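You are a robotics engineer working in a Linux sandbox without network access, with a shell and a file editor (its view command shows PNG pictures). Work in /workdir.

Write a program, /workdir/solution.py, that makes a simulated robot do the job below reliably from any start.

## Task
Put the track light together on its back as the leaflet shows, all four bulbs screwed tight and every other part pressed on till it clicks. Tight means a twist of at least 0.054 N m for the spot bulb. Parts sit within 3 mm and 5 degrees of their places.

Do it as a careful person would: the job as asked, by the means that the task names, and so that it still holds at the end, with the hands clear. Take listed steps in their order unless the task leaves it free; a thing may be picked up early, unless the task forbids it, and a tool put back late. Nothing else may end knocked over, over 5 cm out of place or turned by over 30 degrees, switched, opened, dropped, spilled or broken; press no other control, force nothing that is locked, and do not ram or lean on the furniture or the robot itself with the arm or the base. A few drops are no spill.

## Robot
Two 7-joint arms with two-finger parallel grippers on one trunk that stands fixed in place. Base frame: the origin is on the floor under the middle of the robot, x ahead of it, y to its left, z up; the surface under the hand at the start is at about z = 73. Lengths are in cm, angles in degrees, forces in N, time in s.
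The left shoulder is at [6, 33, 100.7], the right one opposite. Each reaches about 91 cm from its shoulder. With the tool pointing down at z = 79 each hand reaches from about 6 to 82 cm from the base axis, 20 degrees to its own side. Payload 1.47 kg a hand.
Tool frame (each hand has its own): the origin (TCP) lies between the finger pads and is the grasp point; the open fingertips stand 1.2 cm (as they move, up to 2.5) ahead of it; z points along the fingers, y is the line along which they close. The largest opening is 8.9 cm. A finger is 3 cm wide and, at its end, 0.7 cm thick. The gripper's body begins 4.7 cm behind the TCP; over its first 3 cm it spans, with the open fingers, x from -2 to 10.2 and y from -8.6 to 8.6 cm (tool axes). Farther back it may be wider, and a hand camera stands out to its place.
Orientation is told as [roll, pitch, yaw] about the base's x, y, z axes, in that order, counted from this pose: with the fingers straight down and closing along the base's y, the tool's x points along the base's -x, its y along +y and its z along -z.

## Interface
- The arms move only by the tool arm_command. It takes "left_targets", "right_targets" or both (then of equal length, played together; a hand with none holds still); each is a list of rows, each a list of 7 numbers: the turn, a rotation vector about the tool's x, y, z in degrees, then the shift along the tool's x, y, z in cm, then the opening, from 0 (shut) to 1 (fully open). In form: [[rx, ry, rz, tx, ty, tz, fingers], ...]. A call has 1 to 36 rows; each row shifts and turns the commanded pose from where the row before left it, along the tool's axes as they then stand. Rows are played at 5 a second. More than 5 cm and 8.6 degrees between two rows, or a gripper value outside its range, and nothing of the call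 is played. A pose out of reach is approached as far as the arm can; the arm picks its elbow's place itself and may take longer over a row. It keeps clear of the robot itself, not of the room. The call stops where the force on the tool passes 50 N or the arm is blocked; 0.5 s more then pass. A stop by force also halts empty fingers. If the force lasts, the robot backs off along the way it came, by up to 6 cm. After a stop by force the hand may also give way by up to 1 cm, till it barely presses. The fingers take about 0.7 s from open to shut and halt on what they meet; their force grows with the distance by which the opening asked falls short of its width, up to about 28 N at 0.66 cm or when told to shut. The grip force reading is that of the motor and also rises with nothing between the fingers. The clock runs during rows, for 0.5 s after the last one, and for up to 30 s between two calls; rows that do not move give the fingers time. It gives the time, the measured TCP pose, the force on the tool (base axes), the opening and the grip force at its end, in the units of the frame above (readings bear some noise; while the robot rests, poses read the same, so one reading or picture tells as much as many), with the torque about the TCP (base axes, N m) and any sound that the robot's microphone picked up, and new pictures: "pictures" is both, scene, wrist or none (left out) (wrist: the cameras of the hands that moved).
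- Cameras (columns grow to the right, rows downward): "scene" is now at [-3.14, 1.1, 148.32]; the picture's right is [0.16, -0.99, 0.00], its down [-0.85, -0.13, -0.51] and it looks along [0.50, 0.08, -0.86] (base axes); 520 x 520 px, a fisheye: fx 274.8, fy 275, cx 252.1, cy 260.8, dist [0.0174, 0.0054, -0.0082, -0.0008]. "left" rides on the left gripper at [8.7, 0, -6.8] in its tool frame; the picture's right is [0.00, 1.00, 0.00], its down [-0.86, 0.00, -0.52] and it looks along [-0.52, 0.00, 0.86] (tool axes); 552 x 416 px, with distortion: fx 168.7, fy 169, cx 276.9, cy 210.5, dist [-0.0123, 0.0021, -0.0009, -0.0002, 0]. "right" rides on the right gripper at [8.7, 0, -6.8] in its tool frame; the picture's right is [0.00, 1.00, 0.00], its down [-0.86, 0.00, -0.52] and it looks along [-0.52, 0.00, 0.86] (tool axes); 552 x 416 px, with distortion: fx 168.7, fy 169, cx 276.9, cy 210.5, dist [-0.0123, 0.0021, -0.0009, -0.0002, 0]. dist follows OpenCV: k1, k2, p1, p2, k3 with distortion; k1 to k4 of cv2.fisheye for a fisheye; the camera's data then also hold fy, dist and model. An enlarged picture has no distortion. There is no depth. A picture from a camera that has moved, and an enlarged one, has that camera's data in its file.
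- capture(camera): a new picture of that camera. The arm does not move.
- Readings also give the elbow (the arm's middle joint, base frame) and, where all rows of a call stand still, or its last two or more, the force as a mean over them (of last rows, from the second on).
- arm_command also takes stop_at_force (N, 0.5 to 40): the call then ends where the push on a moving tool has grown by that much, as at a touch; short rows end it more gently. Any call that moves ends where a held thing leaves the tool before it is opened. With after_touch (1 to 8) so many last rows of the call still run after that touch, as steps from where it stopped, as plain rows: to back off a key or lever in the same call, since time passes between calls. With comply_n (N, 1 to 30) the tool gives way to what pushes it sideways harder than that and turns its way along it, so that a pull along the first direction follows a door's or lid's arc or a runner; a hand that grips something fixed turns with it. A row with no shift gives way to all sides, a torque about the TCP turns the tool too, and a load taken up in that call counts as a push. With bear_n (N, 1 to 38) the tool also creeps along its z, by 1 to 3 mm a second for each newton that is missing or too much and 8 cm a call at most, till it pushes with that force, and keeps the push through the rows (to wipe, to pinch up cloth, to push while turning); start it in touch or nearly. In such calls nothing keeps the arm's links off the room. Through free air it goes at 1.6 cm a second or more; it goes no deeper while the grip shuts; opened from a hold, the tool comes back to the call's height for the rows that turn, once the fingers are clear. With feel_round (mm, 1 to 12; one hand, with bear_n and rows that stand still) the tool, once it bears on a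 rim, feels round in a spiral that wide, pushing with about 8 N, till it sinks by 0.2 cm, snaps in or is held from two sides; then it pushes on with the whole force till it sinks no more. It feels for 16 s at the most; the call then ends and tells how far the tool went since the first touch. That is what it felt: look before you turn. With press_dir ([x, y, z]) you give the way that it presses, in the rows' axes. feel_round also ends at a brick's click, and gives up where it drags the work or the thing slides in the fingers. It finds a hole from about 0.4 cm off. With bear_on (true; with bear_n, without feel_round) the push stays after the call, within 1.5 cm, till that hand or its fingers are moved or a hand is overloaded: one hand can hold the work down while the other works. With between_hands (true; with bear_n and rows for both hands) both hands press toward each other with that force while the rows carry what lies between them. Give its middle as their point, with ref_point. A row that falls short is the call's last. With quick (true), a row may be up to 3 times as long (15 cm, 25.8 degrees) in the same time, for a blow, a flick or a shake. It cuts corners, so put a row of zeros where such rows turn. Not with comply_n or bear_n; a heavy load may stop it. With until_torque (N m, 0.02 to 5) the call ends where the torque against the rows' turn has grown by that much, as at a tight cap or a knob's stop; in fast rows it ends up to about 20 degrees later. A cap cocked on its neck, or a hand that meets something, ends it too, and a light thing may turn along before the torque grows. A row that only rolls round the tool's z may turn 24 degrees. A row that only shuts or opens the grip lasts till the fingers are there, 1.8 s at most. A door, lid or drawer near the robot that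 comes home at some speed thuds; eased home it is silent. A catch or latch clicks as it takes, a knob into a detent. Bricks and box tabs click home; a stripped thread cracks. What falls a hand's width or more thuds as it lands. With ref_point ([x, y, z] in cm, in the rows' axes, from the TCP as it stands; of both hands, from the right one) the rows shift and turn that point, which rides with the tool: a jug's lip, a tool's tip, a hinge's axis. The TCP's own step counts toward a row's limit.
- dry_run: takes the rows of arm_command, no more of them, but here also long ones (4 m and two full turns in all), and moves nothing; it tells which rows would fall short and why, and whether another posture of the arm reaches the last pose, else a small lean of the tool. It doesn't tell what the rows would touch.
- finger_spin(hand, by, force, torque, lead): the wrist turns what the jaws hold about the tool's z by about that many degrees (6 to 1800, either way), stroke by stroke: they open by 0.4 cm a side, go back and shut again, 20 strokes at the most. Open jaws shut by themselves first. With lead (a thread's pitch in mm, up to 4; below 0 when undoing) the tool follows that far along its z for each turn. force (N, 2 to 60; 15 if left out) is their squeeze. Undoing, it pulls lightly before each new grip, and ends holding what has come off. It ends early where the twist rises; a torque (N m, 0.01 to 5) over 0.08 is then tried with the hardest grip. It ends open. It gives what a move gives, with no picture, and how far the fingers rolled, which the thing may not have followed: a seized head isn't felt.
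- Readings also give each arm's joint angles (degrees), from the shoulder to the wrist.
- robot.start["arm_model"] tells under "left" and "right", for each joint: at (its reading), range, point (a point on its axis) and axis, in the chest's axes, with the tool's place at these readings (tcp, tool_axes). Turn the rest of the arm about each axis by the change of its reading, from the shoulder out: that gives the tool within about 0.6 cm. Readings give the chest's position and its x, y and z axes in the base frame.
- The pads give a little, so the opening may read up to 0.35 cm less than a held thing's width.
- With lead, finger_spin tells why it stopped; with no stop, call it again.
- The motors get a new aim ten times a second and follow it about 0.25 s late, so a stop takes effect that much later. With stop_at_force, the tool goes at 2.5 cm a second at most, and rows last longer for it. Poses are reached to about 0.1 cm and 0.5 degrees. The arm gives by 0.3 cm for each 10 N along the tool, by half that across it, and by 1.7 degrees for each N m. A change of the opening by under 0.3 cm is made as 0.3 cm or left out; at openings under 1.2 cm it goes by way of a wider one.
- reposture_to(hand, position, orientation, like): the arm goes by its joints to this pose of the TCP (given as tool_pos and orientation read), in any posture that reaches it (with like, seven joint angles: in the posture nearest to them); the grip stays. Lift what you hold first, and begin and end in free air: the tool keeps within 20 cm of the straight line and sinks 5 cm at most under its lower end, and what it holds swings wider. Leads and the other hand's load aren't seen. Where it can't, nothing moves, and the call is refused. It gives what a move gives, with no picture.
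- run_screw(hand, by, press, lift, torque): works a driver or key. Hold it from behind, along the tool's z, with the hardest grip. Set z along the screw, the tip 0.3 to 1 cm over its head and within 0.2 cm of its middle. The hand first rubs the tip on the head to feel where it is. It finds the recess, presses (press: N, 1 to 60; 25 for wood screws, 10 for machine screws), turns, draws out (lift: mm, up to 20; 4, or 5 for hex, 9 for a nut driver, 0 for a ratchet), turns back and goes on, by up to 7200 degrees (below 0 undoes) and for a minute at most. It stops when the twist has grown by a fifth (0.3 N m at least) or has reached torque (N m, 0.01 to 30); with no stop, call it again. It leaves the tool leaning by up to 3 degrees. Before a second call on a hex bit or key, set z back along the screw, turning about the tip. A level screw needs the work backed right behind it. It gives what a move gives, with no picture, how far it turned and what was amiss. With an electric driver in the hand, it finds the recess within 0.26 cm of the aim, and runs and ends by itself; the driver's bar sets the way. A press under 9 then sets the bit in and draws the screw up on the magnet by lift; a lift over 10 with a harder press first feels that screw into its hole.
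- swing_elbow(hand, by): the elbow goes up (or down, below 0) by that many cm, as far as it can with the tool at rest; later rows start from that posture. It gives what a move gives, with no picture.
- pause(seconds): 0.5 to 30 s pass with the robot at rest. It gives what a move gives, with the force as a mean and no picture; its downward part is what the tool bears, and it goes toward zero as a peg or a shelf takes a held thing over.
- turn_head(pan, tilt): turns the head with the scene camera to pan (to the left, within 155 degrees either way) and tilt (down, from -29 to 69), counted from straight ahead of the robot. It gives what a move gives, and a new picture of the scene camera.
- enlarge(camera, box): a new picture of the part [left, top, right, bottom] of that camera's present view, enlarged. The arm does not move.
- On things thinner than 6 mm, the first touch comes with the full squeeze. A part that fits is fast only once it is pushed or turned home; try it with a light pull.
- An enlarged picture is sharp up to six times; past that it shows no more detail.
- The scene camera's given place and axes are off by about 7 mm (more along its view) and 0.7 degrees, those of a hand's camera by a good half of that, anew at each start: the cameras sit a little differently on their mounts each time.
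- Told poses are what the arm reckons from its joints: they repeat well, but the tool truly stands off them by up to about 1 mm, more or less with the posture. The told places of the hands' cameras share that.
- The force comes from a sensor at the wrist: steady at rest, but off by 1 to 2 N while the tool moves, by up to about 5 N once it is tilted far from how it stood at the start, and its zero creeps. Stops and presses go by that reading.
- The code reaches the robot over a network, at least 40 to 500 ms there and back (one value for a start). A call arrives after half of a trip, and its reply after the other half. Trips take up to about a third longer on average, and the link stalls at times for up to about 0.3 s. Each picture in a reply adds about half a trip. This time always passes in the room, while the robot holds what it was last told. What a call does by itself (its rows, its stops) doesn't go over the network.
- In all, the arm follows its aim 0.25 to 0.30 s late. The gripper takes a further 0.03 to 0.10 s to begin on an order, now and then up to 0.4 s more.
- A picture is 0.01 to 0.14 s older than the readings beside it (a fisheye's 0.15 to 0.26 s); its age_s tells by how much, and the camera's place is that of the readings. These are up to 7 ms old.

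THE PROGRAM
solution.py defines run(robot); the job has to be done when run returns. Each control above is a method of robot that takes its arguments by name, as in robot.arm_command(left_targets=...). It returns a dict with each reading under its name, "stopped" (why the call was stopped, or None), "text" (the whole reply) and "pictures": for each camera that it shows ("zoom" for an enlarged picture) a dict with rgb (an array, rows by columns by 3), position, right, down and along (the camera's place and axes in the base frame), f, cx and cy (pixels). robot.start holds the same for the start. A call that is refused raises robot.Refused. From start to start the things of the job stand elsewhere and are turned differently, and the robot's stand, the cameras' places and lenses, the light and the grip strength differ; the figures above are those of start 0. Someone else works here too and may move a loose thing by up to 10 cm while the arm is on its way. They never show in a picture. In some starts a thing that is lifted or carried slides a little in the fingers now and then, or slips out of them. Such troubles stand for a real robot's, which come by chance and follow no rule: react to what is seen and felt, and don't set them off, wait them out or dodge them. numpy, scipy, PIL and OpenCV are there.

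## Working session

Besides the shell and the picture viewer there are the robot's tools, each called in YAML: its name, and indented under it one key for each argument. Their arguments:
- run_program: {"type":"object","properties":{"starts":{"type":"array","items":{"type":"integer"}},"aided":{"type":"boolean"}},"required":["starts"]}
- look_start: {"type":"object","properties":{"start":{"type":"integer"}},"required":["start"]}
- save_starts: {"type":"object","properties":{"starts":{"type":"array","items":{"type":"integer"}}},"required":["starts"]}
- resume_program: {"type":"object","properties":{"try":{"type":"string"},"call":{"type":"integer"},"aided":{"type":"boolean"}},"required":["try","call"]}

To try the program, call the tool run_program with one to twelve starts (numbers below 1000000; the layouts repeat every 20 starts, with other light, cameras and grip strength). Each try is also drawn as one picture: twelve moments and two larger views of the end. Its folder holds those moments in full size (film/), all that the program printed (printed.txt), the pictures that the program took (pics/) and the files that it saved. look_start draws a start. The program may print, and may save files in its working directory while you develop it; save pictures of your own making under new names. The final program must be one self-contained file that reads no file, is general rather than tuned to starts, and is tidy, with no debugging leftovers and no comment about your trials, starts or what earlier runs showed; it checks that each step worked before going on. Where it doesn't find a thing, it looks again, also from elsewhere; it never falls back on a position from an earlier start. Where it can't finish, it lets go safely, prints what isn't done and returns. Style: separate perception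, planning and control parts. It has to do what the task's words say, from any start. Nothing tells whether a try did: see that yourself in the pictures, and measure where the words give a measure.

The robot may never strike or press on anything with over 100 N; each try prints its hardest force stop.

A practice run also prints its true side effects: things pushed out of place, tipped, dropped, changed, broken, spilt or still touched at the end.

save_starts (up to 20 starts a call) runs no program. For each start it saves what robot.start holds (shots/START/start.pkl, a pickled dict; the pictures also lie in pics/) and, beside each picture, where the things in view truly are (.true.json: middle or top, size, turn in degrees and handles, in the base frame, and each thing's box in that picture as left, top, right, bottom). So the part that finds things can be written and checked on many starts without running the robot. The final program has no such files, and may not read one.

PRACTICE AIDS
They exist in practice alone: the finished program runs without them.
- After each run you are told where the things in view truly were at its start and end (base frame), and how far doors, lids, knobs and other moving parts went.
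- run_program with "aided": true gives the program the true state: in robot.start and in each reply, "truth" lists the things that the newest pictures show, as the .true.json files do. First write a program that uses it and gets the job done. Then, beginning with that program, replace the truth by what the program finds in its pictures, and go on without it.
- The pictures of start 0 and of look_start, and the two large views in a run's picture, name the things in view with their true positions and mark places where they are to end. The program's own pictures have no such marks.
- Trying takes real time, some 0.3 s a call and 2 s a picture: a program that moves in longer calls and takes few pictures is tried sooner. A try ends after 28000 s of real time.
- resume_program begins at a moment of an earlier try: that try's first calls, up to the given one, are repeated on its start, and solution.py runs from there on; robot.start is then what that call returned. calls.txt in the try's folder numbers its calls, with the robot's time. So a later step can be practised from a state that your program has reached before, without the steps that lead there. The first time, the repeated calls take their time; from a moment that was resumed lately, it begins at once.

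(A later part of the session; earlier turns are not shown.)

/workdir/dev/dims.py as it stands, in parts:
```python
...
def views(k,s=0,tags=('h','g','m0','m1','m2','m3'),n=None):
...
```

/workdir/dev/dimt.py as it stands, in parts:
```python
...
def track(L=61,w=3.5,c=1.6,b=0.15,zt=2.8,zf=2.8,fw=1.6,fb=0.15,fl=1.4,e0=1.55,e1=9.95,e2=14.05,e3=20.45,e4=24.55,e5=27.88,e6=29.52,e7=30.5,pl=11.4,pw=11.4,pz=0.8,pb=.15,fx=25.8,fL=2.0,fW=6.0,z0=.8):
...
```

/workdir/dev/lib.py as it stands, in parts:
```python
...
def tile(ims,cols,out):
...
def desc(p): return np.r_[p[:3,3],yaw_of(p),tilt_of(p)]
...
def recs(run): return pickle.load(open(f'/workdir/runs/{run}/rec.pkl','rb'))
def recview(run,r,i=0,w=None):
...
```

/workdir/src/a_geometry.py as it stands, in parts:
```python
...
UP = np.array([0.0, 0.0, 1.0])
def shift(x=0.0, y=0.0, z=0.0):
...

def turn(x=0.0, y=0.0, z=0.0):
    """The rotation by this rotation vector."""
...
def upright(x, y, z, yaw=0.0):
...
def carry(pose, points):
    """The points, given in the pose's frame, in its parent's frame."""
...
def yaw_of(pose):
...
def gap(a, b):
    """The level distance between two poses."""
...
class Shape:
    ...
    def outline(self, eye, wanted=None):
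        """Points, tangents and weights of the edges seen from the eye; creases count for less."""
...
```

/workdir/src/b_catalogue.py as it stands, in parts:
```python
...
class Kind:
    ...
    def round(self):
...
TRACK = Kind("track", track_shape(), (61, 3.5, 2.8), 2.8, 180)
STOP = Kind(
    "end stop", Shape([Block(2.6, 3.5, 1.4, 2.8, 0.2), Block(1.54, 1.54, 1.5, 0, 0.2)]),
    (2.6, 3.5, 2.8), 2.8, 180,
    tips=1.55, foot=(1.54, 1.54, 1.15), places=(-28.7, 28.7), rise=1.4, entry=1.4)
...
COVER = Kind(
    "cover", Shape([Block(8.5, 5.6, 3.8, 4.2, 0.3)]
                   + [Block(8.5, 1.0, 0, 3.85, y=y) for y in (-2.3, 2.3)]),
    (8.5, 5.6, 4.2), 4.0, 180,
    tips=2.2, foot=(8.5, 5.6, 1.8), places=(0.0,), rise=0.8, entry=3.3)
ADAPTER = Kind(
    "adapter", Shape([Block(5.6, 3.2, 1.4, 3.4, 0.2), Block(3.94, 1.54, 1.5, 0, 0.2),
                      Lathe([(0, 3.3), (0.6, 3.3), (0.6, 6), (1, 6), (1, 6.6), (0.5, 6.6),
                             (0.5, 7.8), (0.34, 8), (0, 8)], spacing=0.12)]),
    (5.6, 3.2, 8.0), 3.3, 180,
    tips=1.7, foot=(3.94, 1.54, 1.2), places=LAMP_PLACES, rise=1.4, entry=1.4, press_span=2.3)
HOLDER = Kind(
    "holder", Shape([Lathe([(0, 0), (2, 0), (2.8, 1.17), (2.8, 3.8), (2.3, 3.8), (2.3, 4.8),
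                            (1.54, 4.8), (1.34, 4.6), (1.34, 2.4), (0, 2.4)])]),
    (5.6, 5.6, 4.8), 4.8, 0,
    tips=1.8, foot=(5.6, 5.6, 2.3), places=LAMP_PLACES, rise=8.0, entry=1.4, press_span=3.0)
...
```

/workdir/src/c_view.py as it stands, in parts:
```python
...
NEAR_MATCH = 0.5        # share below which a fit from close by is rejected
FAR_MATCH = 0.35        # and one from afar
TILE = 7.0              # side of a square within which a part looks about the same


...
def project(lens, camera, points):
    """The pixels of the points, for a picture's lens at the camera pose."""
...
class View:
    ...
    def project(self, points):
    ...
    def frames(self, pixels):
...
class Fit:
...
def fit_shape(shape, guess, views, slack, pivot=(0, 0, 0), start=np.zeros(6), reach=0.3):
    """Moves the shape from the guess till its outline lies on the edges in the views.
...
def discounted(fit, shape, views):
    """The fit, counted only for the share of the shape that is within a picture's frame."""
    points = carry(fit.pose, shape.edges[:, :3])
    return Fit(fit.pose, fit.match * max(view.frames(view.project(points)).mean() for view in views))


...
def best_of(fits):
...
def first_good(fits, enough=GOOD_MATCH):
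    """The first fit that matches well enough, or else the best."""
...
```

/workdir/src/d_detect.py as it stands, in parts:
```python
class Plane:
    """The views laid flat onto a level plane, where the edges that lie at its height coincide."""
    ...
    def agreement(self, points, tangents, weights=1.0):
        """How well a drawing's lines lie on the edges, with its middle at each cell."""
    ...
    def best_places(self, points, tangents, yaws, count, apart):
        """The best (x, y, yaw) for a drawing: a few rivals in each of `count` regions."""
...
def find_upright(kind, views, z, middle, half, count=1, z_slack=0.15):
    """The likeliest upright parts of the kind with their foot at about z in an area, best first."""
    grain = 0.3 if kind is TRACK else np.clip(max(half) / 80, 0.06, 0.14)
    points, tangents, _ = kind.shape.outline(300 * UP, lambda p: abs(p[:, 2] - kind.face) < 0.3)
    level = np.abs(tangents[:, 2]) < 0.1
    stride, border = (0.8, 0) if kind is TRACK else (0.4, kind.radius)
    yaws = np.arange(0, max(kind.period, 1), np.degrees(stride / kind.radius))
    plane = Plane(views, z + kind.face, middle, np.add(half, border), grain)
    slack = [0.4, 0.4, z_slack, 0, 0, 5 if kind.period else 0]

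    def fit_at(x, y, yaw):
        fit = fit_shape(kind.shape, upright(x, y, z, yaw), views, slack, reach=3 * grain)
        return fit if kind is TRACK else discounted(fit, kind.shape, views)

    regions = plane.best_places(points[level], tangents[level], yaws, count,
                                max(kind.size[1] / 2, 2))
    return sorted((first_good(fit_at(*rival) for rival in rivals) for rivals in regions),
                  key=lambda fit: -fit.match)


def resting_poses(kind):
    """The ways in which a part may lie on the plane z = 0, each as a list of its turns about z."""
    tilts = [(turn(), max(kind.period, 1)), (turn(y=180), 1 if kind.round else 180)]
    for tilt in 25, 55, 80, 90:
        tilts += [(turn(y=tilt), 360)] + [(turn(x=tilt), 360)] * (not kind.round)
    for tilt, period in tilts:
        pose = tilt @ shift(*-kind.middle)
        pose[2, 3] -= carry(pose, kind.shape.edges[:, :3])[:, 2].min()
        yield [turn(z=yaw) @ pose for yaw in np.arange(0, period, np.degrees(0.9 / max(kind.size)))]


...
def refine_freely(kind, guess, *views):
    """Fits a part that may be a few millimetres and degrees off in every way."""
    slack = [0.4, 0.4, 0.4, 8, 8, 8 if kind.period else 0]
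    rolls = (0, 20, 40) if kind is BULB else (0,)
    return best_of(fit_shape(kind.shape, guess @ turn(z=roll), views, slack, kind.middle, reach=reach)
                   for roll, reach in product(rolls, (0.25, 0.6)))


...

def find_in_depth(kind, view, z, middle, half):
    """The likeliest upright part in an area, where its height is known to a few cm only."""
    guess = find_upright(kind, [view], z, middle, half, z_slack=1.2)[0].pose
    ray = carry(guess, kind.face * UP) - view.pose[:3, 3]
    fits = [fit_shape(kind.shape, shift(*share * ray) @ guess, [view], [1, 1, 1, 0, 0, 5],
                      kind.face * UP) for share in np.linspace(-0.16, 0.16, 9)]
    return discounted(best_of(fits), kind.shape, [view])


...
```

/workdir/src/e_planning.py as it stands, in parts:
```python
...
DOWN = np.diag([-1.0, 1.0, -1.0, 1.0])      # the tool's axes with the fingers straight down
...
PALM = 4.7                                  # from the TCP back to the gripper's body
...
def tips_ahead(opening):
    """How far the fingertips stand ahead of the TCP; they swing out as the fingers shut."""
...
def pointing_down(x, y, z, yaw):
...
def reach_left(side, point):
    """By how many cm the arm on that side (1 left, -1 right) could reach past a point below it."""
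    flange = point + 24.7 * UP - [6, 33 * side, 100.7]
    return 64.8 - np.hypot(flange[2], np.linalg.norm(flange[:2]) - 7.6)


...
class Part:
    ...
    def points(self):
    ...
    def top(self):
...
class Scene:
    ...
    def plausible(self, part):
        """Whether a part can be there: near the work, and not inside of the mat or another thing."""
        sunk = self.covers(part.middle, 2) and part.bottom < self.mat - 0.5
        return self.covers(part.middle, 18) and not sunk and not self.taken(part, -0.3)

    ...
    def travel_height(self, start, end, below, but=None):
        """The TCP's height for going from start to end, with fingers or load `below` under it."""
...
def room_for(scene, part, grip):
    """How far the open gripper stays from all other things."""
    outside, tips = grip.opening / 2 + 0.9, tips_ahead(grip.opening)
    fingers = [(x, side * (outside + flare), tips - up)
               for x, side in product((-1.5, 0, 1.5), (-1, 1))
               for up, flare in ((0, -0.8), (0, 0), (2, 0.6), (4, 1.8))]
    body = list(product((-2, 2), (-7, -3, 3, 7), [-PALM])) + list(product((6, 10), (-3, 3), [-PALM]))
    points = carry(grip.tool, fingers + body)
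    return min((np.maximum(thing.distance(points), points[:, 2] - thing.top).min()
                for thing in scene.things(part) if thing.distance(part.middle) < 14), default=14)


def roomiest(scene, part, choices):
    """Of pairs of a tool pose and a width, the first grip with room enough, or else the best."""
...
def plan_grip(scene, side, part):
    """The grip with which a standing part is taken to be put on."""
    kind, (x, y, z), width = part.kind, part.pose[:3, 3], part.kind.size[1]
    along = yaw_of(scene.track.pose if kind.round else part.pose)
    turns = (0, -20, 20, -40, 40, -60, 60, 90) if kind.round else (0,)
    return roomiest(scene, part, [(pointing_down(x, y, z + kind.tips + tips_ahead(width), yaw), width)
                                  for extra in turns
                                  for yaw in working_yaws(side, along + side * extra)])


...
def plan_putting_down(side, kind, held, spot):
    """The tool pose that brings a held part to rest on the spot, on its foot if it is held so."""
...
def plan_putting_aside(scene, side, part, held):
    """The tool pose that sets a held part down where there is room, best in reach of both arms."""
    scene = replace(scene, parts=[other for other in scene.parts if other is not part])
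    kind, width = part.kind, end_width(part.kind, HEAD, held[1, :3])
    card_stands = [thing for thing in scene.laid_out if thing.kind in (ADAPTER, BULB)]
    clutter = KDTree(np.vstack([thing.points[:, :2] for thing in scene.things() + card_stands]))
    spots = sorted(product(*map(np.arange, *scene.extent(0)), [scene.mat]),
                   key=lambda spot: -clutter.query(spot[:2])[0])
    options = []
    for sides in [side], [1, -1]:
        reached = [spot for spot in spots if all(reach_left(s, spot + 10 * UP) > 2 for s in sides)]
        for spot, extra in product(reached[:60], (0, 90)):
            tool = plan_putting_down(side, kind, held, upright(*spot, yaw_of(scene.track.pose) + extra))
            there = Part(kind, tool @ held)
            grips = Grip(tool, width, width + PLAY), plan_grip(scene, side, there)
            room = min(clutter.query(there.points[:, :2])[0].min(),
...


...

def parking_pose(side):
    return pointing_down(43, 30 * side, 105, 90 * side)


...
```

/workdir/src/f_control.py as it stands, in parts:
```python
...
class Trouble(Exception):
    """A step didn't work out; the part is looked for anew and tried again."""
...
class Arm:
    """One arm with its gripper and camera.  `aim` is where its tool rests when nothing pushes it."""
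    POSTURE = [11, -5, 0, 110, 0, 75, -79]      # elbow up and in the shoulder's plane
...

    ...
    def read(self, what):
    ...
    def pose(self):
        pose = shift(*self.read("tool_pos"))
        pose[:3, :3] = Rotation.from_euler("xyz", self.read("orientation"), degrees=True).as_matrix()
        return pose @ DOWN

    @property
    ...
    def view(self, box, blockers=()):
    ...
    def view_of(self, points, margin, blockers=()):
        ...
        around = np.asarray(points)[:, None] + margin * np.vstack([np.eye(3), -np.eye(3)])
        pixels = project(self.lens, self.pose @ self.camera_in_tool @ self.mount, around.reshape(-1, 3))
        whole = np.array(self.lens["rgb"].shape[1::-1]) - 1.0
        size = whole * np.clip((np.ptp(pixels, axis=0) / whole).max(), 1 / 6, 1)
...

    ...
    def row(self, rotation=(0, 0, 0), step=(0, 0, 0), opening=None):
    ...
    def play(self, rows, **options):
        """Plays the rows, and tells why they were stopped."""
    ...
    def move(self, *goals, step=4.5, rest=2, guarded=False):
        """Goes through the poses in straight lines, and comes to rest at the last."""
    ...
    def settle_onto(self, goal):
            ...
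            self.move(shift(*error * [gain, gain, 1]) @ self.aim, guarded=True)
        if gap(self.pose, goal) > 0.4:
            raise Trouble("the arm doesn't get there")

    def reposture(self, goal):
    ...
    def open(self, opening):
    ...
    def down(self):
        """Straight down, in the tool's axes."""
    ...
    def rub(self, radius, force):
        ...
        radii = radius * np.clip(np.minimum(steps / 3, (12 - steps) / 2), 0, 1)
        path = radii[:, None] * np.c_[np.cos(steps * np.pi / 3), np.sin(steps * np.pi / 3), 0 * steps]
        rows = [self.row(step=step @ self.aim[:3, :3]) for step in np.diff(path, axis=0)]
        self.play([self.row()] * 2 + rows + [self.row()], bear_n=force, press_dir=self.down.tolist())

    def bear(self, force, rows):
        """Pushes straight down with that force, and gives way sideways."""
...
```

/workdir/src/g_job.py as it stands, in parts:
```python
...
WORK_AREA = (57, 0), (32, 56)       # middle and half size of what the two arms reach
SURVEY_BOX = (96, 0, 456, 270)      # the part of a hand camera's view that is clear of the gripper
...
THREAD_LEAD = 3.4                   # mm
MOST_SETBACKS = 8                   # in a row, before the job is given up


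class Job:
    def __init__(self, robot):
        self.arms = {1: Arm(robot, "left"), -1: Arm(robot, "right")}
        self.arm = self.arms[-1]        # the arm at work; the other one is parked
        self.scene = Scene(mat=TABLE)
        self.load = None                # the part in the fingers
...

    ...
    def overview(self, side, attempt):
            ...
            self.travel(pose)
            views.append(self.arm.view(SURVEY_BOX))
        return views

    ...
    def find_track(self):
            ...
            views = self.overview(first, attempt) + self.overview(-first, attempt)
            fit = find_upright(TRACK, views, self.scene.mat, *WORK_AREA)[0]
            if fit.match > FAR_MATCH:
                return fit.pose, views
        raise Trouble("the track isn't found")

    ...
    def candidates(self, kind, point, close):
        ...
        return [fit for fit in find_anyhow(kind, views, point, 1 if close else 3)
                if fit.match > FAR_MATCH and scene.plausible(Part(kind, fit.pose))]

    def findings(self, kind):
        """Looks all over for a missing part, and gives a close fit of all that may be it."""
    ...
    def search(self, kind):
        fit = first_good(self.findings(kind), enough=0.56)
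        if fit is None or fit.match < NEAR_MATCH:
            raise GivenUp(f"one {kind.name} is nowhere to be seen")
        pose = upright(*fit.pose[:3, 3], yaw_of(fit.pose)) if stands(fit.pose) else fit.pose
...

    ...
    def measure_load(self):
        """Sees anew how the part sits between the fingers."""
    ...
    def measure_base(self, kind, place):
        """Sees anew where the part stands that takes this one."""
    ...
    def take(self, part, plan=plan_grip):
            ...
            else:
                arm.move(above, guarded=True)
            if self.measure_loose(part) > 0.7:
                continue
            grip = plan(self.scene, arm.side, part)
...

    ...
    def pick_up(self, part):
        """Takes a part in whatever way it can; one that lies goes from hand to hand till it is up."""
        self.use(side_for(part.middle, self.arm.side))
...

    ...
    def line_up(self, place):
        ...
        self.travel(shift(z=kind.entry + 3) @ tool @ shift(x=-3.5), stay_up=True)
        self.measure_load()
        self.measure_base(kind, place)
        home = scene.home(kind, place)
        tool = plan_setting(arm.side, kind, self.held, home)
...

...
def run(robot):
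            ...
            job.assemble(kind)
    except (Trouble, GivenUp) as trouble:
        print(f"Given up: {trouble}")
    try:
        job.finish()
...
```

```bash
cd /workdir && ls runs/026_start22 runs/026_start22/film | head -40; awk '$1>=700 && $1<=775' runs/026_start22/log.txt | cut -c1-250; grep -E 'inspect (holder|shade)|press_home|insert' runs/026_start22/log.txt | tail -22 | cut -c1-200
```

```text
runs/026_start22:
calls.txt
film
film.png
log.txt
pics
printed.txt
rec.pkl
solution.py

runs/026_start22/film:
00_0s.png
01_38s.png
02_79s.png
03_132s.png
04_185s.png
05_256s.png
06_358s.png
07_499s.png
08_747s.png
09_911s.png
10_1088s.png
11_1222s.png
 747.1 #343    . r fing 0 {'by': 1080, 'force': 15, 'torque': 0.0594, 'lead': np.float64(3.4)} (65.91 -10.35 92.50) (-1.30 0.20 154.10) F (0.00 -0.50 -0.50) T (0.08 0.02 0.00) w 6.79 q (24 35 -5 75 4 68 44) fingers rolled: 704.0 strokes: 6 stopped: t
 748.1 #344    . r arm_ 1  (65.91 -10.35 92.50) (-1.30 0.20 154.10) F (0.20 -0.30 -0.40) T (0.05 0.04 0.00) w 6.79 q (24 35 -5 75 4 68 44)
 749.1 #345    . r arm_ 1  (65.91 -10.35 92.50) (-1.30 0.20 154.10) F (-0.10 -0.50 -0.60) T (0.07 -0.01 0.00) w 6.79 q (24 35 -5 75 4 68 44)
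 750.1 #346    . r arm_ 1  (65.91 -10.35 92.50) (-1.30 0.20 154.10) F (-0.10 -0.20 -0.60) T (0.03 -0.01 0.00) w 6.79 q (24 35 -5 75 4 68 44)
 751.1 #347    . r arm_ 1  (65.91 -10.36 92.50) (-1.30 0.20 154.10) F (-0.10 -0.30 -0.70) T (0.05 0.01 -0.01) w 6.79 q (24 35 -5 75 4 68 44)
 753.9 #348    . r arm_ 8  (65.91 -10.35 92.51) (-1.30 0.20 154.20) F (-0.10 -0.10 -0.50) T (0.01 0.01 0.01) w 4.61 q (24 35 -5 75 4 68 44)
 755.3 #349    . r arm_ 3 {'bear_n': 6} (65.93 -10.35 92.51) (-1.20 0.20 154.20) F (-2.50 -1.20 7.10) T (-0.06 0.22 0.00) w 4.61 q (24 35 -5 74 4 68 44)
 756.7 #350    . r arm_ 3 {'bear_n': 6} (65.96 -10.34 92.49) (-1.20 0.20 150.40) F (-2.10 -1.00 6.00) T (-0.02 0.21 0.06) w 4.61 q (24 35 -6 74 4 68 47)
 758.1 #351    . r arm_ 3 {'bear_n': 6} (65.94 -10.33 92.48) (-1.20 0.30 146.40) F (-1.10 -0.70 5.60) T (-0.03 0.10 0.08) w 4.61 q (25 35 -7 75 4 68 51)
 759.5 #352    . r arm_ 3 {'bear_n': 6} (65.96 -10.37 92.48) (-1.20 0.10 142.40) F (-2.10 -1.20 5.90) T (-0.18 0.16 0.07) w 4.61 q (25 35 -7 74 5 68 55)
 760.9 #353    . r arm_ 3 {'bear_n': 6} (65.96 -10.39 92.47) (-1.30 0.00 138.30) F (-2.40 -0.50 6.30) T (-0.06 0.20 0.00) w 4.61 q (26 35 -8 75 5 68 59)
 762.5 #354    . r arm_ 3 {'bear_n': 6} (65.97 -10.39 92.47) (-1.20 -0.10 134.30) F (-0.40 -1.30 5.50) T (-0.12 0.08 0.00) w 4.61 q (26 35 -9 74 6 68 62)
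 764.1 #355    . r arm_ 3 {'bear_n': 6} (65.94 -10.37 92.47) (-1.30 0.00 130.20) F (-2.20 -1.20 6.20) T (-0.11 0.18 0.05) w 4.61 q (27 35 -9 75 6 68 66)
 765.5 #356    . r arm_ 3 {'bear_n': 6} (65.96 -10.40 92.47) (-1.30 -0.20 126.30) F (-0.90 -0.50 5.50) T (-0.11 0.09 0.05) w 4.61 q (27 35 -10 75 7 68 70)
 766.9 #357    . r arm_ 3 {'bear_n': 6} (65.96 -10.39 92.48) (-1.30 -0.20 122.50) F (-1.00 -1.10 7.00) T (-0.09 0.17 0.07) w 4.61 q (28 35 -11 75 7 68 74)
 768.2 #358    . r arm_ 3 {'bear_n': 6} (66.01 -10.40 92.48) (-1.00 -0.50 118.40) F (-1.40 -1.10 5.70) T (-0.11 0.14 0.09) w 4.61 q (28 36 -11 74 7 69 77)
 769.6 #359    . r arm_ 3 {'bear_n': 6} (65.95 -10.41 92.48) (-1.30 -0.40 114.30) F (-0.80 -0.70 5.80) T (-0.13 0.10 0.08) w 4.61 q (29 35 -12 75 8 68 81)
 769.6 #359 < tighten 4.60 0.08 -> 0.08
 771.6 #360    . r arm_ 3  (65.95 -10.40 92.48) (-1.30 -0.40 114.30) F (-0.20 -0.10 -0.70) T (0.02 -0.01 0.00) w 6.15 q (29 35 -12 75 8 68 81)
 773.4 #361    . r arm_ 5  (65.91 -10.40 95.61) (-0.10 -0.50 114.30) F (0.10 -0.10 -1.10) T (0.02 0.03 -0.01) w 6.15 q (28 36 -12 69 8 75 82)
 773.4 #362    find_upright bulb -> (<66.11 -10.47 84.87 y53.8 t0.0,-0.0> m=0.79)
 773.4 #362    refine_standing bulb -> <66.10 -10.37 84.86 y53.9 t0.0,-0.7> m=0.86 chg [-0.01 0.10 -0.02]
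 773.4 #362 < inspect bulb<66.10 -10.37 84.86 y53.9 t0.0,-0.7> <66.08 -10.32 84.90 y90.0 t0.0,0.0> -> True [0.02 -0.06 -0.05]
 773.4 #362 < screw_home <66.08 -10.32 84.90 y90.0 t0.0,0.0> -> True
 557.1 #292 < inspect holder<66.05 -10.29 82.71 y-40.0 t-0.0,0.4> <66.04 -10.33 82.72 y90.0 t0.0,0.0> -> True [0.00 0.03 -0.01]
 557.1 #292 < press_home <66.04 -10.33 82.72 y90.0 t0.0,0.0> -> True
 587.8 #308 < insert <66.03 -20.83 84.90 y90.0 t0.0,0.0> -> True [0.01 0.03 0.61] False
 697.5 #342 < insert <66.08 -10.32 84.90 y90.0 t0.0,0.0> -> True [0.01 -0.01 0.65] False
 807.3 #379 < insert <65.97 24.17 84.99 y90.0 t0.0,0.0> -> True [-0.00 -0.02 0.67] False
 919.2 #410 < insert <65.98 13.68 85.00 y90.0 t0.0,0.0> -> True [-0.00 -0.03 0.67] False
1033.5 #442 < insert <65.98 24.17 86.62 y90.0 t0.0,0.0> -> True [0.08 -0.02 0.10] False
1037.8 #445 < inspect shade<66.03 24.14 86.75 y-0.0 t0.2,0.0> <65.98 24.17 86.62 y90.0 t0.0,0.0> -> True [0.05 -0.03 0.13]
1053.4 #455 < inspect shade<65.97 24.16 86.63 y-0.0 t-0.1,0.0> <65.98 24.17 86.62 y90.0 t0.0,0.0> -> True [-0.01 -0.01 0.01]
1053.4 #455 < press_home <65.98 24.17 86.62 y90.0 t0.0,0.0> -> True
1090.0 #472 < insert <66.00 13.62 86.65 y90.0 t0.0,0.0> -> True [0.07 0.02 0.09] False
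1093.8 #475 < inspect shade<66.03 13.64 86.76 y-0.1 t0.2,-0.0> <66.00 13.62 86.65 y90.0 t0.0,0.0> -> True [0.04 0.01 0.10]
1109.9 #485 < inspect shade<66.01 13.63 86.63 y-0.1 t0.1,0.3> <66.00 13.62 86.65 y90.0 t0.0,0.0> -> True [0.01 0.01 -0.02]
1109.9 #485 < press_home <66.00 13.62 86.65 y90.0 t0.0,0.0> -> True
1143.6 #503 < insert <66.03 -20.76 86.52 y90.0 t0.0,0.0> -> True [0.09 -0.06 0.11] False
1147.4 #506 < inspect shade<66.12 -20.80 86.63 y-0.5 t0.0,-0.2> <66.03 -20.76 86.52 y90.0 t0.0,0.0> -> True [0.10 -0.04 0.11]
1162.8 #516 < inspect shade<66.10 -20.80 86.54 y-0.5 t0.3,-0.3> <66.03 -20.76 86.52 y90.0 t0.0,0.0> -> True [0.07 -0.04 0.02]
1162.8 #516 < press_home <66.03 -20.76 86.52 y90.0 t0.0,0.0> -> True
1198.1 #533 < insert <66.03 -10.28 86.51 y90.0 t0.0,0.0> -> True [0.11 0.04 0.12] False
1202.0 #536 < inspect shade<66.13 -10.26 86.64 y-0.5 t0.3,-0.1> <66.03 -10.28 86.51 y90.0 t0.0,0.0> -> True [0.10 0.02 0.13]
1218.3 #546 < inspect shade<66.08 -10.26 86.52 y-0.5 t0.4,-0.3> <66.03 -10.28 86.51 y90.0 t0.0,0.0> -> True [0.05 0.02 0.00]
1218.3 #546 < press_home <66.03 -10.28 86.51 y90.0 t0.0,0.0> -> True
```

```bash
cd /workdir && cat > /tmp/s.py <<'E'
exec(open('dev/lib.py').read())
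run='026_start9'
T=upright(65.9,1.78,74.68,90.1)
parts=[(k.shape,T@shift(p,0,k.rise)) for k in (STOP,COVER,ADAPTER) for p in k.places]+[(HOLDER.shape,T@shift(p,0,HOLDER.rise)) for p in (22.5,12,-22.5)]
for r in [r for r in recs(run) if r['kind']=='track' and r['fn']=='find_upright'][:4]:
    for bl in (0,1):
        vs=[recview(run,r,i,w=7) for i in range(4)]
        if bl:
            for v in vs: v.blockers+=parts
        t=time.time(); fs=find_upright(TRACK,vs,74.78,(57,0),(32,56),6)
        print(bl,'%.0fs'%(time.time()-t),[(np.round(desc(f.pose)[:4],1).tolist(),round(f.match,2)) for f in fs[:4]])
    f=fit_shape(TRACK.shape,T,vs,[.4,.4,.15,0,0,5],reach=.9); print('  direct',desc(f.pose),f.match)
E
python3 /tmp/s.py
```

```text
0 15s [([66.0, 1.8, 74.6, 89.8], 0.64), ([65.9, -0.3, 75.0, 89.8], 0.5), ([65.8, 3.9, 75.1, 89.8], 0.48), ([65.9, 5.8, 74.9, 89.8], 0.47)]
1 21s [([65.9, 1.9, 75.0, 89.8], 0.66), ([65.9, -0.3, 75.0, 89.8], 0.49), ([65.9, 4.0, 75.0, 89.8], 0.48), ([65.9, 5.6, 75.0, 89.8], 0.4)]
  direct [65.913  1.83  74.833 89.811  0.   ] 0.6642618843320018
0 14s [([41.1, -10.5, 75.0, 89.7], 0.21), ([41.2, 0.3, 75.1, 89.8], 0.2), ([41.1, -3.0, 75.1, 89.8], 0.2), ([41.1, -4.2, 75.1, 89.7], 0.2)]
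1 33s [([41.1, -10.5, 75.0, 89.7], 0.21), ([41.2, 0.3, 75.1, 89.8], 0.2), ([41.1, -3.0, 75.1, 89.8], 0.2), ([41.1, -4.2, 75.1, 89.7], 0.2)]
  direct [65.826  1.807 74.878 89.971  0.   ] 0.6547055122327207
0 16s [([38.9, 2.3, 74.6, 89.8], 0.23), ([39.7, -14.0, 74.6, 90.1], 0.16), ([39.7, -12.3, 74.5, 90.1], 0.15), ([40.3, -3.8, 75.1, 90.3], 0.15)]
1 35s [([38.9, 2.3, 74.6, 89.8], 0.23), ([39.7, -14.0, 74.6, 90.1], 0.16), ([39.7, -12.3, 74.5, 90.1], 0.15), ([40.3, -3.8, 75.1, 90.3], 0.15)]
  direct [65.881  1.746 74.706 89.903  0.   ] 0.5911648894930188
0 17s [([40.7, -4.4, 74.6, 89.7], 0.17), ([40.6, -6.0, 74.5, 89.7], 0.17), ([41.1, -11.3, 74.1, 89.9], 0.15), ([41.2, 4.2, 74.8, 90.8], 0.15)]
1 33s [([40.7, -4.4, 74.6, 89.7], 0.17), ([40.6, -6.0, 74.5, 89.7], 0.17), ([41.1, -11.3, 74.1, 89.9], 0.15), ([41.2, 4.2, 74.8, 90.8], 0.15)]
  direct [65.862  1.811 74.852 89.973  0.   ] 0.572087278824606
```

```bash
cd /workdir && python3 - <<'E'
import re
p='src/d_detect.py'; s=open(p).read()
s=s.replace("""    regions = plane.best_places(points[level], tangents[level], yaws, count,
                                max(kind.size[1] / 2, 2))
""","""    apart = 12 if kind is TRACK else max(kind.size[1] / 2, 2)
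    regions = plane.best_places(points[level], tangents[level], yaws, count, apart)
""")
s=s.replace("for tilt in 25, 55, 80, 90:","for tilt in 25, 55, 80, 90, 108:")
open(p,'w').write(s)
E
cat > /tmp/s.py <<'E'
exec(open('dev/lib.py').read())
from multiprocessing import Pool
def one(a):
    run,i=a
    r=[r for r in recs(run) if r['kind']=='track' and r['fn']=='find_upright'][i]
    vs=[recview(run,r,i,w=7) for i in range(4)]
    fs=find_upright(TRACK,vs,74.78,(57,0),(32,56),8)
    return run,i,[(np.round(desc(f.pose)[:4],1).tolist(),round(f.match,2)) for f in fs[:3]]
jobs=[('026_start9',i) for i in range(7)]+[(f'026_start{s}',0) for s in (0,1,2,3,5,20,22,23,28,30,31)]
for o in Pool(6).imap(one,jobs): print(*o)
E
nproc; time python3 /tmp/s.py
```

```text
2
026_start9 0 [([66.0, 1.8, 74.6, 89.8], 0.64), ([65.8, -10.5, 75.0, 89.7], 0.4), ([65.9, 14.3, 75.1, 89.8], 0.38)]
026_start9 1 [([70.2, -54.6, 75.0, -0.1], 0.29), ([39.9, -32.5, 74.9, 90.1], 0.22), ([39.9, -19.0, 74.8, 90.1], 0.19)]
026_start9 2 [([66.0, -54.8, 74.8, -0.0], 0.36), ([39.0, -23.2, 75.0, 90.1], 0.28), ([39.1, 23.7, 74.7, 90.0], 0.25)]
026_start9 3 [([71.7, -17.2, 74.6, 89.9], 0.21), ([71.7, 21.6, 74.8, 90.1], 0.21), ([71.6, -9.8, 75.0, 89.8], 0.2)]
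026_start9 4 [([72.0, -54.7, 74.9, -0.0], 0.31), ([65.7, 11.4, 75.3, 89.9], 0.22), ([39.8, -31.8, 74.8, 90.1], 0.21)]
026_start9 5 [([66.0, -54.7, 74.9, -0.1], 0.32), ([39.0, -23.1, 75.1, 90.0], 0.28), ([38.9, 10.5, 74.6, 89.8], 0.27)]
026_start9 6 [([71.7, 23.2, 74.9, 89.9], 0.21), ([71.7, 6.9, 74.8, 89.8], 0.21), ([71.7, -17.3, 74.6, 89.9], 0.21)]
026_start0 0 [([66.1, 1.8, 74.7, 90.0], 0.67), ([66.0, -10.1, 75.1, 89.9], 0.41), ([66.0, 16.3, 74.9, 90.0], 0.39)]
026_start1 0 [([65.9, 1.8, 74.6, 90.0], 0.67), ([65.8, 14.2, 75.0, 90.0], 0.43), ([65.8, -10.1, 75.1, 90.1], 0.43)]
026_start2 0 [([66.0, 1.7, 74.6, 89.8], 0.55), ([65.9, 14.1, 74.9, 89.8], 0.35), ([65.8, -10.1, 75.0, 89.7], 0.33)]
026_start3 0 [([66.1, 1.8, 74.6, 89.9], 0.62), ([65.9, -9.7, 75.0, 89.9], 0.41), ([66.0, 14.2, 75.0, 89.9], 0.38)]
026_start5 0 [([66.0, 1.7, 74.6, 90.1], 0.64), ([65.9, -10.7, 75.0, 90.1], 0.41), ([65.9, 16.1, 75.0, 90.0], 0.38)]
026_start20 0 [([66.0, 1.7, 74.7, 89.9], 0.67), ([65.9, -10.7, 75.0, 89.9], 0.42), ([65.9, 14.1, 75.0, 89.9], 0.41)]
026_start22 0 [([66.1, 1.7, 74.7, 90.0], 0.63), ([66.0, 16.2, 75.1, 90.0], 0.38), ([65.9, -9.8, 75.2, 90.0], 0.38)]
026_start23 0 [([65.9, 1.7, 74.8, 89.9], 0.64), ([65.9, 13.6, 75.1, 89.8], 0.41), ([65.8, -10.8, 74.9, 89.8], 0.4)]
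026_start28 0 [([66.1, 1.7, 74.7, 90.0], 0.65), ([66.0, 13.5, 75.1, 90.1], 0.4), ([66.0, -10.6, 75.1, 90.0], 0.38)]
026_start30 0 [([65.9, 1.7, 74.9, 89.9], 0.61), ([65.9, 14.3, 74.9, 90.0], 0.41), ([65.8, -10.7, 75.0, 89.8], 0.35)]
026_start31 0 [([66.0, 1.7, 74.7, 89.8], 0.6), ([65.8, -10.7, 75.1, 89.8], 0.37), ([65.9, 13.5, 75.1, 89.7], 0.35)]
real	2m23.226s
user	4m36.236s
sys	0m0.603s
```

```bash
cd /workdir && sed -i 's/    apart = 12 if kind is TRACK else max(kind.size\[1\] \/ 2, 2)/    apart = max(kind.size[1] \/ 2, 2)/' src/d_detect.py && cat > /tmp/s.py <<'E'
exec(open('dev/lib.py').read())
run='026_start9'
for i in (1,2,3):
    r=[r for r in recs(run) if r['kind']=='track' and r['fn']=='find_upright'][i]
    vs=[recview(run,r,i,w=7) for i in range(4)]
    kind=TRACK
    points, tangents, _ = kind.shape.outline(300 * UP, lambda p: abs(p[:, 2] - kind.face) < 0.3)
    level = np.abs(tangents[:, 2]) < 0.1
    pl=Plane(vs,74.78+2.8,(57,0),(32,56),.3)
    sc=pl.agreement(carry(turn(z=90),points[level]),carry(turn(z=90),tangents[level]))
    j=np.argmin(abs(pl.ys-1.8)); print(np.round(sc[:,j][(pl.xs>60)&(pl.xs<78)],2), sc.max())
    for k,ps in ((STOP,(-28.7,28.7)),(COVER,(0,))):
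        for p in ps:
            fs=find_upright(k,vs,74.7+k.rise,(66,1.8+p),(11,11),3); print(k.name,[(np.round(desc(f.pose)[:4],1).tolist(),round(f.match,2)) for f in fs])
    if i==1: tile([v.picture['rgb'][:,:,::-1] for v in vs],2,'/tmp/m.png')
E
python3 /tmp/s.py
```

```text
[0.13 0.14 0.21 0.25 0.28 0.29 0.36 0.41 0.39 0.38 0.37 0.33 0.29 0.31 0.34 0.37 0.3  0.25 0.33 0.39 0.31 0.18 0.11 0.13 0.15 0.12 0.09 0.09 0.11 0.09 0.03 0.04 0.04
 0.09 0.13 0.12 0.23 0.26 0.25 0.17 0.14 0.17 0.27 0.26 0.3  0.31 0.33 0.31 0.24 0.18 0.18 0.2  0.24 0.28 0.28 0.26 0.26 0.27 0.28 0.3 ] 0.5339244
end stop [([65.9, -26.9, 76.0, 91.1], np.float64(0.51)), ([64.9, -15.0, 76.2, -0.2], np.float64(0.46)), ([54.9, -22.0, 76.1, -0.3], np.float64(0.34))]
end stop [([65.9, 30.5, 76.0, 90.5], np.float64(0.5)), ([65.0, 19.3, 76.0, 179.9], np.float64(0.45)), ([54.2, 25.3, 76.1, 0.6], np.float64(0.37))]
cover [([65.9, 1.8, 75.5, 89.3], np.float64(0.39)), ([67.1, 8.8, 75.2, -0.0], np.float64(0.36)), ([74.0, 8.3, 75.5, 88.8], np.float64(0.26))]
[0.18 0.23 0.27 0.31 0.32 0.39 0.39 0.39 0.41 0.42 0.42 0.43 0.38 0.4  0.4  0.32 0.23 0.23 0.32 0.4  0.32 0.19 0.16 0.2  0.19 0.16 0.12 0.13 0.14 0.1  0.1  0.14 0.15
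 0.14 0.15 0.19 0.2  0.09 0.03 0.06 0.13 0.19 0.19 0.18 0.21 0.18 0.12 0.11 0.13 0.17 0.22 0.26 0.25 0.25 0.26 0.26 0.27 0.28 0.29 0.3 ] 0.54848766
end stop [([65.9, -26.9, 76.1, 89.5], np.float64(0.58)), ([65.5, -24.3, 76.1, 84.2], np.float64(0.34)), ([64.6, -15.2, 76.1, 179.9], np.float64(0.34))]
end stop [([66.0, 30.5, 76.0, 89.4], np.float64(0.49)), ([64.6, 19.0, 76.4, 179.7], np.float64(0.39)), ([66.1, 22.7, 76.1, 89.5], np.float64(0.38))]
cover [([65.9, 1.8, 75.4, 89.9], np.float64(0.5)), ([60.6, 3.2, 75.5, 90.6], np.float64(0.27)), ([73.3, 7.9, 75.6, 89.9], np.float64(0.23))]
[0.13 0.09 0.08 0.12 0.15 0.18 0.2  0.28 0.33 0.32 0.28 0.25 0.17 0.21 0.24 0.25 0.24 0.2  0.19 0.27 0.22 0.1  0.07 0.1  0.08 0.06 0.06 0.08 0.14 0.12 0.11 0.14 0.15
 0.12 0.16 0.2  0.19 0.32 0.38 0.39 0.27 0.19 0.18 0.32 0.32 0.33 0.31 0.34 0.31 0.26 0.2  0.15 0.16 0.18 0.22 0.25 0.25 0.24 0.24 0.24] 0.46838996
end stop [([65.3, -15.4, 76.2, 0.5], np.float64(0.47)), ([70.6, -37.9, 76.1, -180.0], np.float64(0.25)), ([54.8, -21.5, 76.1, -0.0], np.float64(0.25))]
end stop [([65.8, 23.9, 76.3, 94.3], np.float64(0.34)), ([70.3, 41.7, 76.1, 90.1], np.float64(0.3)), ([65.7, 30.4, 76.1, 87.2], np.float64(0.28))]
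cover [([65.9, 1.8, 75.4, 90.1], np.float64(0.39)), ([74.7, 14.8, 75.5, 90.1], np.float64(0.26)), ([67.7, 8.6, 75.2, 0.2], np.float64(0.21))]
```

View /tmp/m.png

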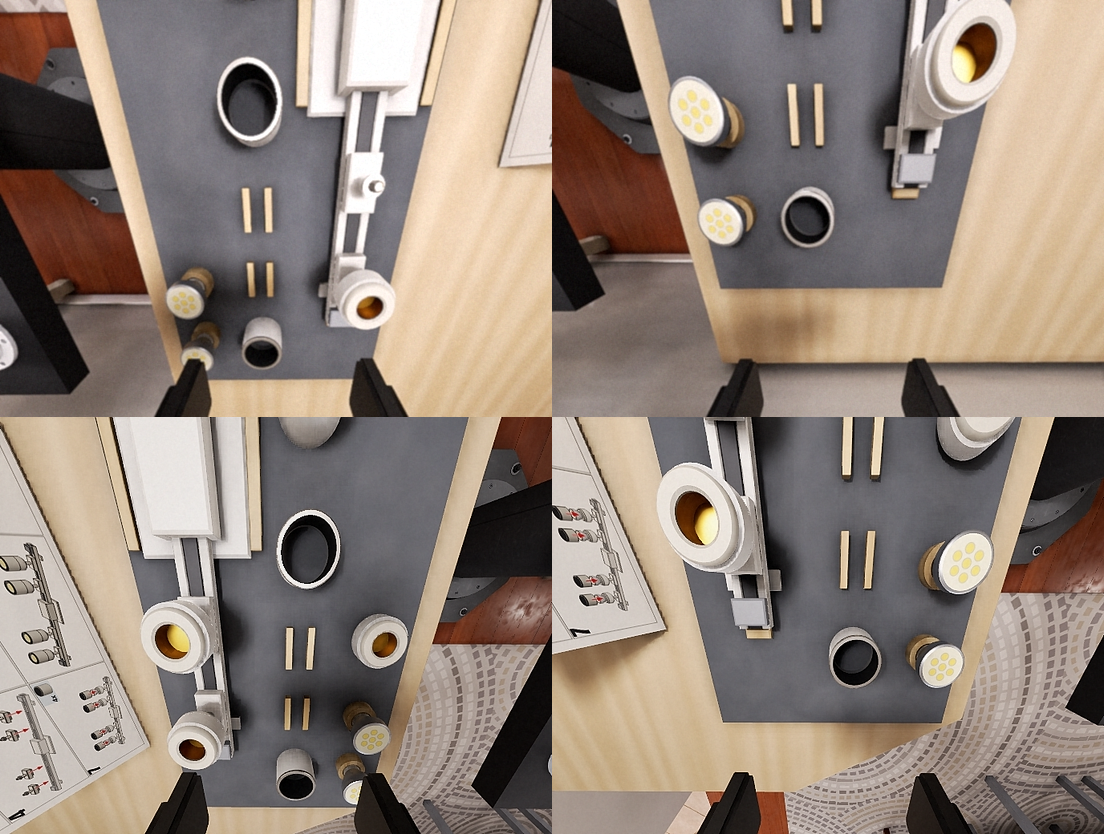

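```bash
cd /workdir && python3 - <<'E'
def sub(p,*pairs):
    s=open(p).read()
    for a,b in pairs:
        assert s.count(a)==1,(p,a)
        s=s.replace(a,b)
    open(p,'w').write(s)
sub('src/d_detect.py',
("""    apart = max(kind.size[1] / 2, 2)
    regions = plane.best_places(points[level], tangents[level], yaws, count, apart)
""","""    regions = plane.best_places(points[level], tangents[level], yaws, count,
                                max(kind.size[1] / 2, 2))
"""),
('''def find_in_depth(''','''def refine_track(guess, views):
    """Fits the track near where it lay, though parts on it may hide most of its top."""
    return best_of(fit_shape(TRACK.shape, guess, views, [1, 1, 0.15, 0, 0, 5],
                             start=(0, y, 0, 0, 0, yaw), reach=0.9)
                   for y, yaw in product((0, -1.2, 1.2), (0, -3, 3)))


def find_in_depth('''))
sub('src/c_view.py',
("FAR_MATCH = 0.35        # and one from afar\n","FAR_MATCH = 0.35        # and one from afar\nFAINT_MATCH = 0.27      # share that is worth a closer look\n"))
sub('src/e_planning.py',
('''    return 64.8 - np.hypot(flange[2], np.linalg.norm(flange[:2]) - 7.6)
''','''    to_other_arm = 20 + side * point[1]
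    return min(64.8 - np.hypot(flange[2], np.linalg.norm(flange[:2]) - 7.6), to_other_arm)
'''),
('''def parking_pose(side):
    return pointing_down(43, 30 * side, 105, 90 * side)
''','''def parking_pose(side, farther=0):
    return pointing_down(43, (30 + farther) * side, 105, 90 * side)
'''))
sub('src/f_control.py',
('''        if gap(self.pose, goal) > 0.4:
            raise Trouble("the arm doesn't get there")
''','''        self.check_over(goal, 0.4)

    def check_over(self, goal, within):
        if gap(self.pose, goal) > within:
            raise Trouble("the arm doesn't get there")
'''))
sub('src/g_job.py',
('''        arm = self.arm
        z = self.scene.travel_height(''','''        arm, other = self.arm, self.arms[-self.arm.side]
        if goal[1, 3] * other.side > 9:
            other.move(parking_pose(other.side, farther=12), rest=0)
        z = self.scene.travel_height('''),
('''            views.append(self.arm.view(SURVEY_BOX))
''','''            blockers = [(part.kind.shape, part.pose) for part in self.scene.parts]
            views.append(self.arm.view(SURVEY_BOX, blockers))
'''),
('''            fit = find_upright(TRACK, views, self.scene.mat, *WORK_AREA)[0]
            if fit.match''','''            fit = find_upright(TRACK, views, self.scene.mat, *WORK_AREA)[0]
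            if self.scene.track:
                fit = best_of([fit, refine_track(self.scene.track.pose, views)])
            if fit.match'''),
("if fit.match > FAR_MATCH and scene.plausible(","if fit.match > FAINT_MATCH and scene.plausible("),
("if fit is None or fit.match < NEAR_MATCH:","if fit is None or fit.match < 0.4:"),
('''                arm.move(above, guarded=True)
''','''                arm.move(above, guarded=True)
            arm.check_over(above, 2)
'''),
('''        self.measure_load()
        self.measure_base(kind, place)
''','''        arm.check_over(tool, 5.5)
        self.measure_load()
        self.measure_base(kind, place)
'''))
E
awk 'length>100{print FILENAME": "FNR": "length}' src/*.py
```

```text
src/c_view.py: 160: 101
src/d_detect.py: 127: 102
src/e_planning.py: 116: 101
src/e_planning.py: 179: 101
src/e_planning.py: 203: 102
src/e_planning.py: 334: 104
src/f_control.py: 16: 101
src/f_control.py: 40: 101
src/f_control.py: 82: 104
src/f_control.py: 184: 102
src/f_control.py: 186: 101
src/g_job.py: 250: 102
```

```bash
cd /workdir && python3 - <<'E'
def sub(p,*pairs):
    s=open(p).read()
    for a,b in pairs:
        assert s.count(a)==1,(p,a)
        s=s.replace(a,b)
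    open(p,'w').write(s)
sub('src/c_view.py',
("""    return Fit(fit.pose, fit.match * max(view.frames(view.project(points)).mean() for view in views))
""","""    share = max(view.frames(view.project(points)).mean() for view in views)
    return Fit(fit.pose, fit.match * share)
"""))
sub('src/d_detect.py',
("""    return best_of(fit_shape(kind.shape, guess @ turn(z=roll), views, slack, kind.middle, reach=reach)
                   for roll, reach in product(rolls, (0.25, 0.6)))
""","""    return best_of(
        fit_shape(kind.shape, guess @ turn(z=roll), views, slack, kind.middle, reach=reach)
        for roll, reach in product(rolls, (0.25, 0.6)))
"""))
sub('src/e_planning.py',
('"""Whether a part can be there: near the work, and not inside of the mat or another thing."""','"""Whether a part can be there: near the work, and not inside the mat or another thing."""'),
("""    body = list(product((-2, 2), (-7, -3, 3, 7), [-PALM])) + list(product((6, 10), (-3, 3), [-PALM]))
""","""    body = [*product((-2, 2), (-7, -3, 3, 7), [-PALM]), *product((6, 10), (-3, 3), [-PALM])]
"""),
("""    return roomiest(scene, part, [(pointing_down(x, y, z + kind.tips + tips_ahead(width), yaw), width)
                                  for extra in turns
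""","""    z += kind.tips + tips_ahead(width)
    return roomiest(scene, part, [(pointing_down(x, y, z, yaw), width) for extra in turns
"""),
("""            tool = plan_putting_down(side, kind, held, upright(*spot, yaw_of(scene.track.pose) + extra))
""","""            yaw = yaw_of(scene.track.pose) + extra
            tool = plan_putting_down(side, kind, held, upright(*spot, yaw))
"""))
sub('src/f_control.py',
('"""One arm with its gripper and camera.  `aim` is where its tool rests when nothing pushes it."""','"""One arm with its gripper and camera.  `aim` is where its tool rests if nothing pushes it."""'),
("""        pose = shift(*self.read("tool_pos"))
        pose[:3, :3] = Rotation.from_euler("xyz", self.read("orientation"), degrees=True).as_matrix()
        return pose @ DOWN
""","""        roll, pitch, yaw = self.read("orientation")
        return upright(*self.read("tool_pos"), yaw) @ turn(y=pitch) @ turn(x=roll) @ DOWN
"""),
("""        pixels = project(self.lens, self.pose @ self.camera_in_tool @ self.mount, around.reshape(-1, 3))
""","""        camera = self.pose @ self.camera_in_tool @ self.mount
        pixels = project(self.lens, camera, around.reshape(-1, 3))
"""),
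("""        path = radii[:, None] * np.c_[np.cos(steps * np.pi / 3), np.sin(steps * np.pi / 3), 0 * steps]
""","""        angles = steps * np.pi / 3
        path = radii[:, None] * np.c_[np.cos(angles), np.sin(angles), 0 * angles]
"""),
("""        self.play([self.row()] * 2 + rows + [self.row()], bear_n=force, press_dir=self.down.tolist())
""","""        self.play([self.row()] * 2 + rows + [self.row()], bear_n=force,
                  press_dir=self.down.tolist())
"""))
sub('src/g_job.py',
('"""Takes a part in whatever way it can; one that lies goes from hand to hand till it is up."""','"""Takes a part in any way it can; one that lies goes from hand to hand till it is up."""'),
("""    except (Trouble, GivenUp) as trouble:
        print(f"Given up: {trouble}")
""","""    except Exception as reason:     # whatever went wrong, the hand is still to let go safely
        print(f"Given up: {reason}")
"""),
("""        fit = first_good(self.findings(kind), enough=0.56)
        if fit is None or fit.match < 0.4:
""","""        fit = first_good(self.findings(kind), enough=SURE_FIND)
        if fit is None or fit.match < LIKELY_FIND:
"""),
("""MOST_SETBACKS = 8                   # in a row, before the job is given up
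""","""SURE_FIND = 0.56                    # the match that ends the search for a missing part
LIKELY_FIND = 0.4                   # and the least that is tried once all has been searched
MOST_SETBACKS = 8                   # in a row, before the job is given up
"""))
E
awk 'length>100{print FILENAME": "FNR": "length}' src/*.py
python3 - <<'E'
import glob
for f in sorted(glob.glob('/workdir/src/[a-e]_*.py')): exec(open(f).read())
r,p,y=12,-33,140
print(np.allclose((upright(0,0,0,y)@turn(y=p)@turn(x=r))[:3,:3],Rotation.from_euler('xyz',[r,p,y],degrees=True).as_matrix()))
E
cat >> dev/debug.py <<'E'
_asm = Job.assemble
def _assemble(s, kind):
    try: _asm(s, kind)
    except (Trouble, GivenUp): raise
    except Exception: print(_tb.format_exc()[-900:]); raise
Job.assemble = _assemble
E
dev/build.sh dev/x_full.py
```

```text
True
```

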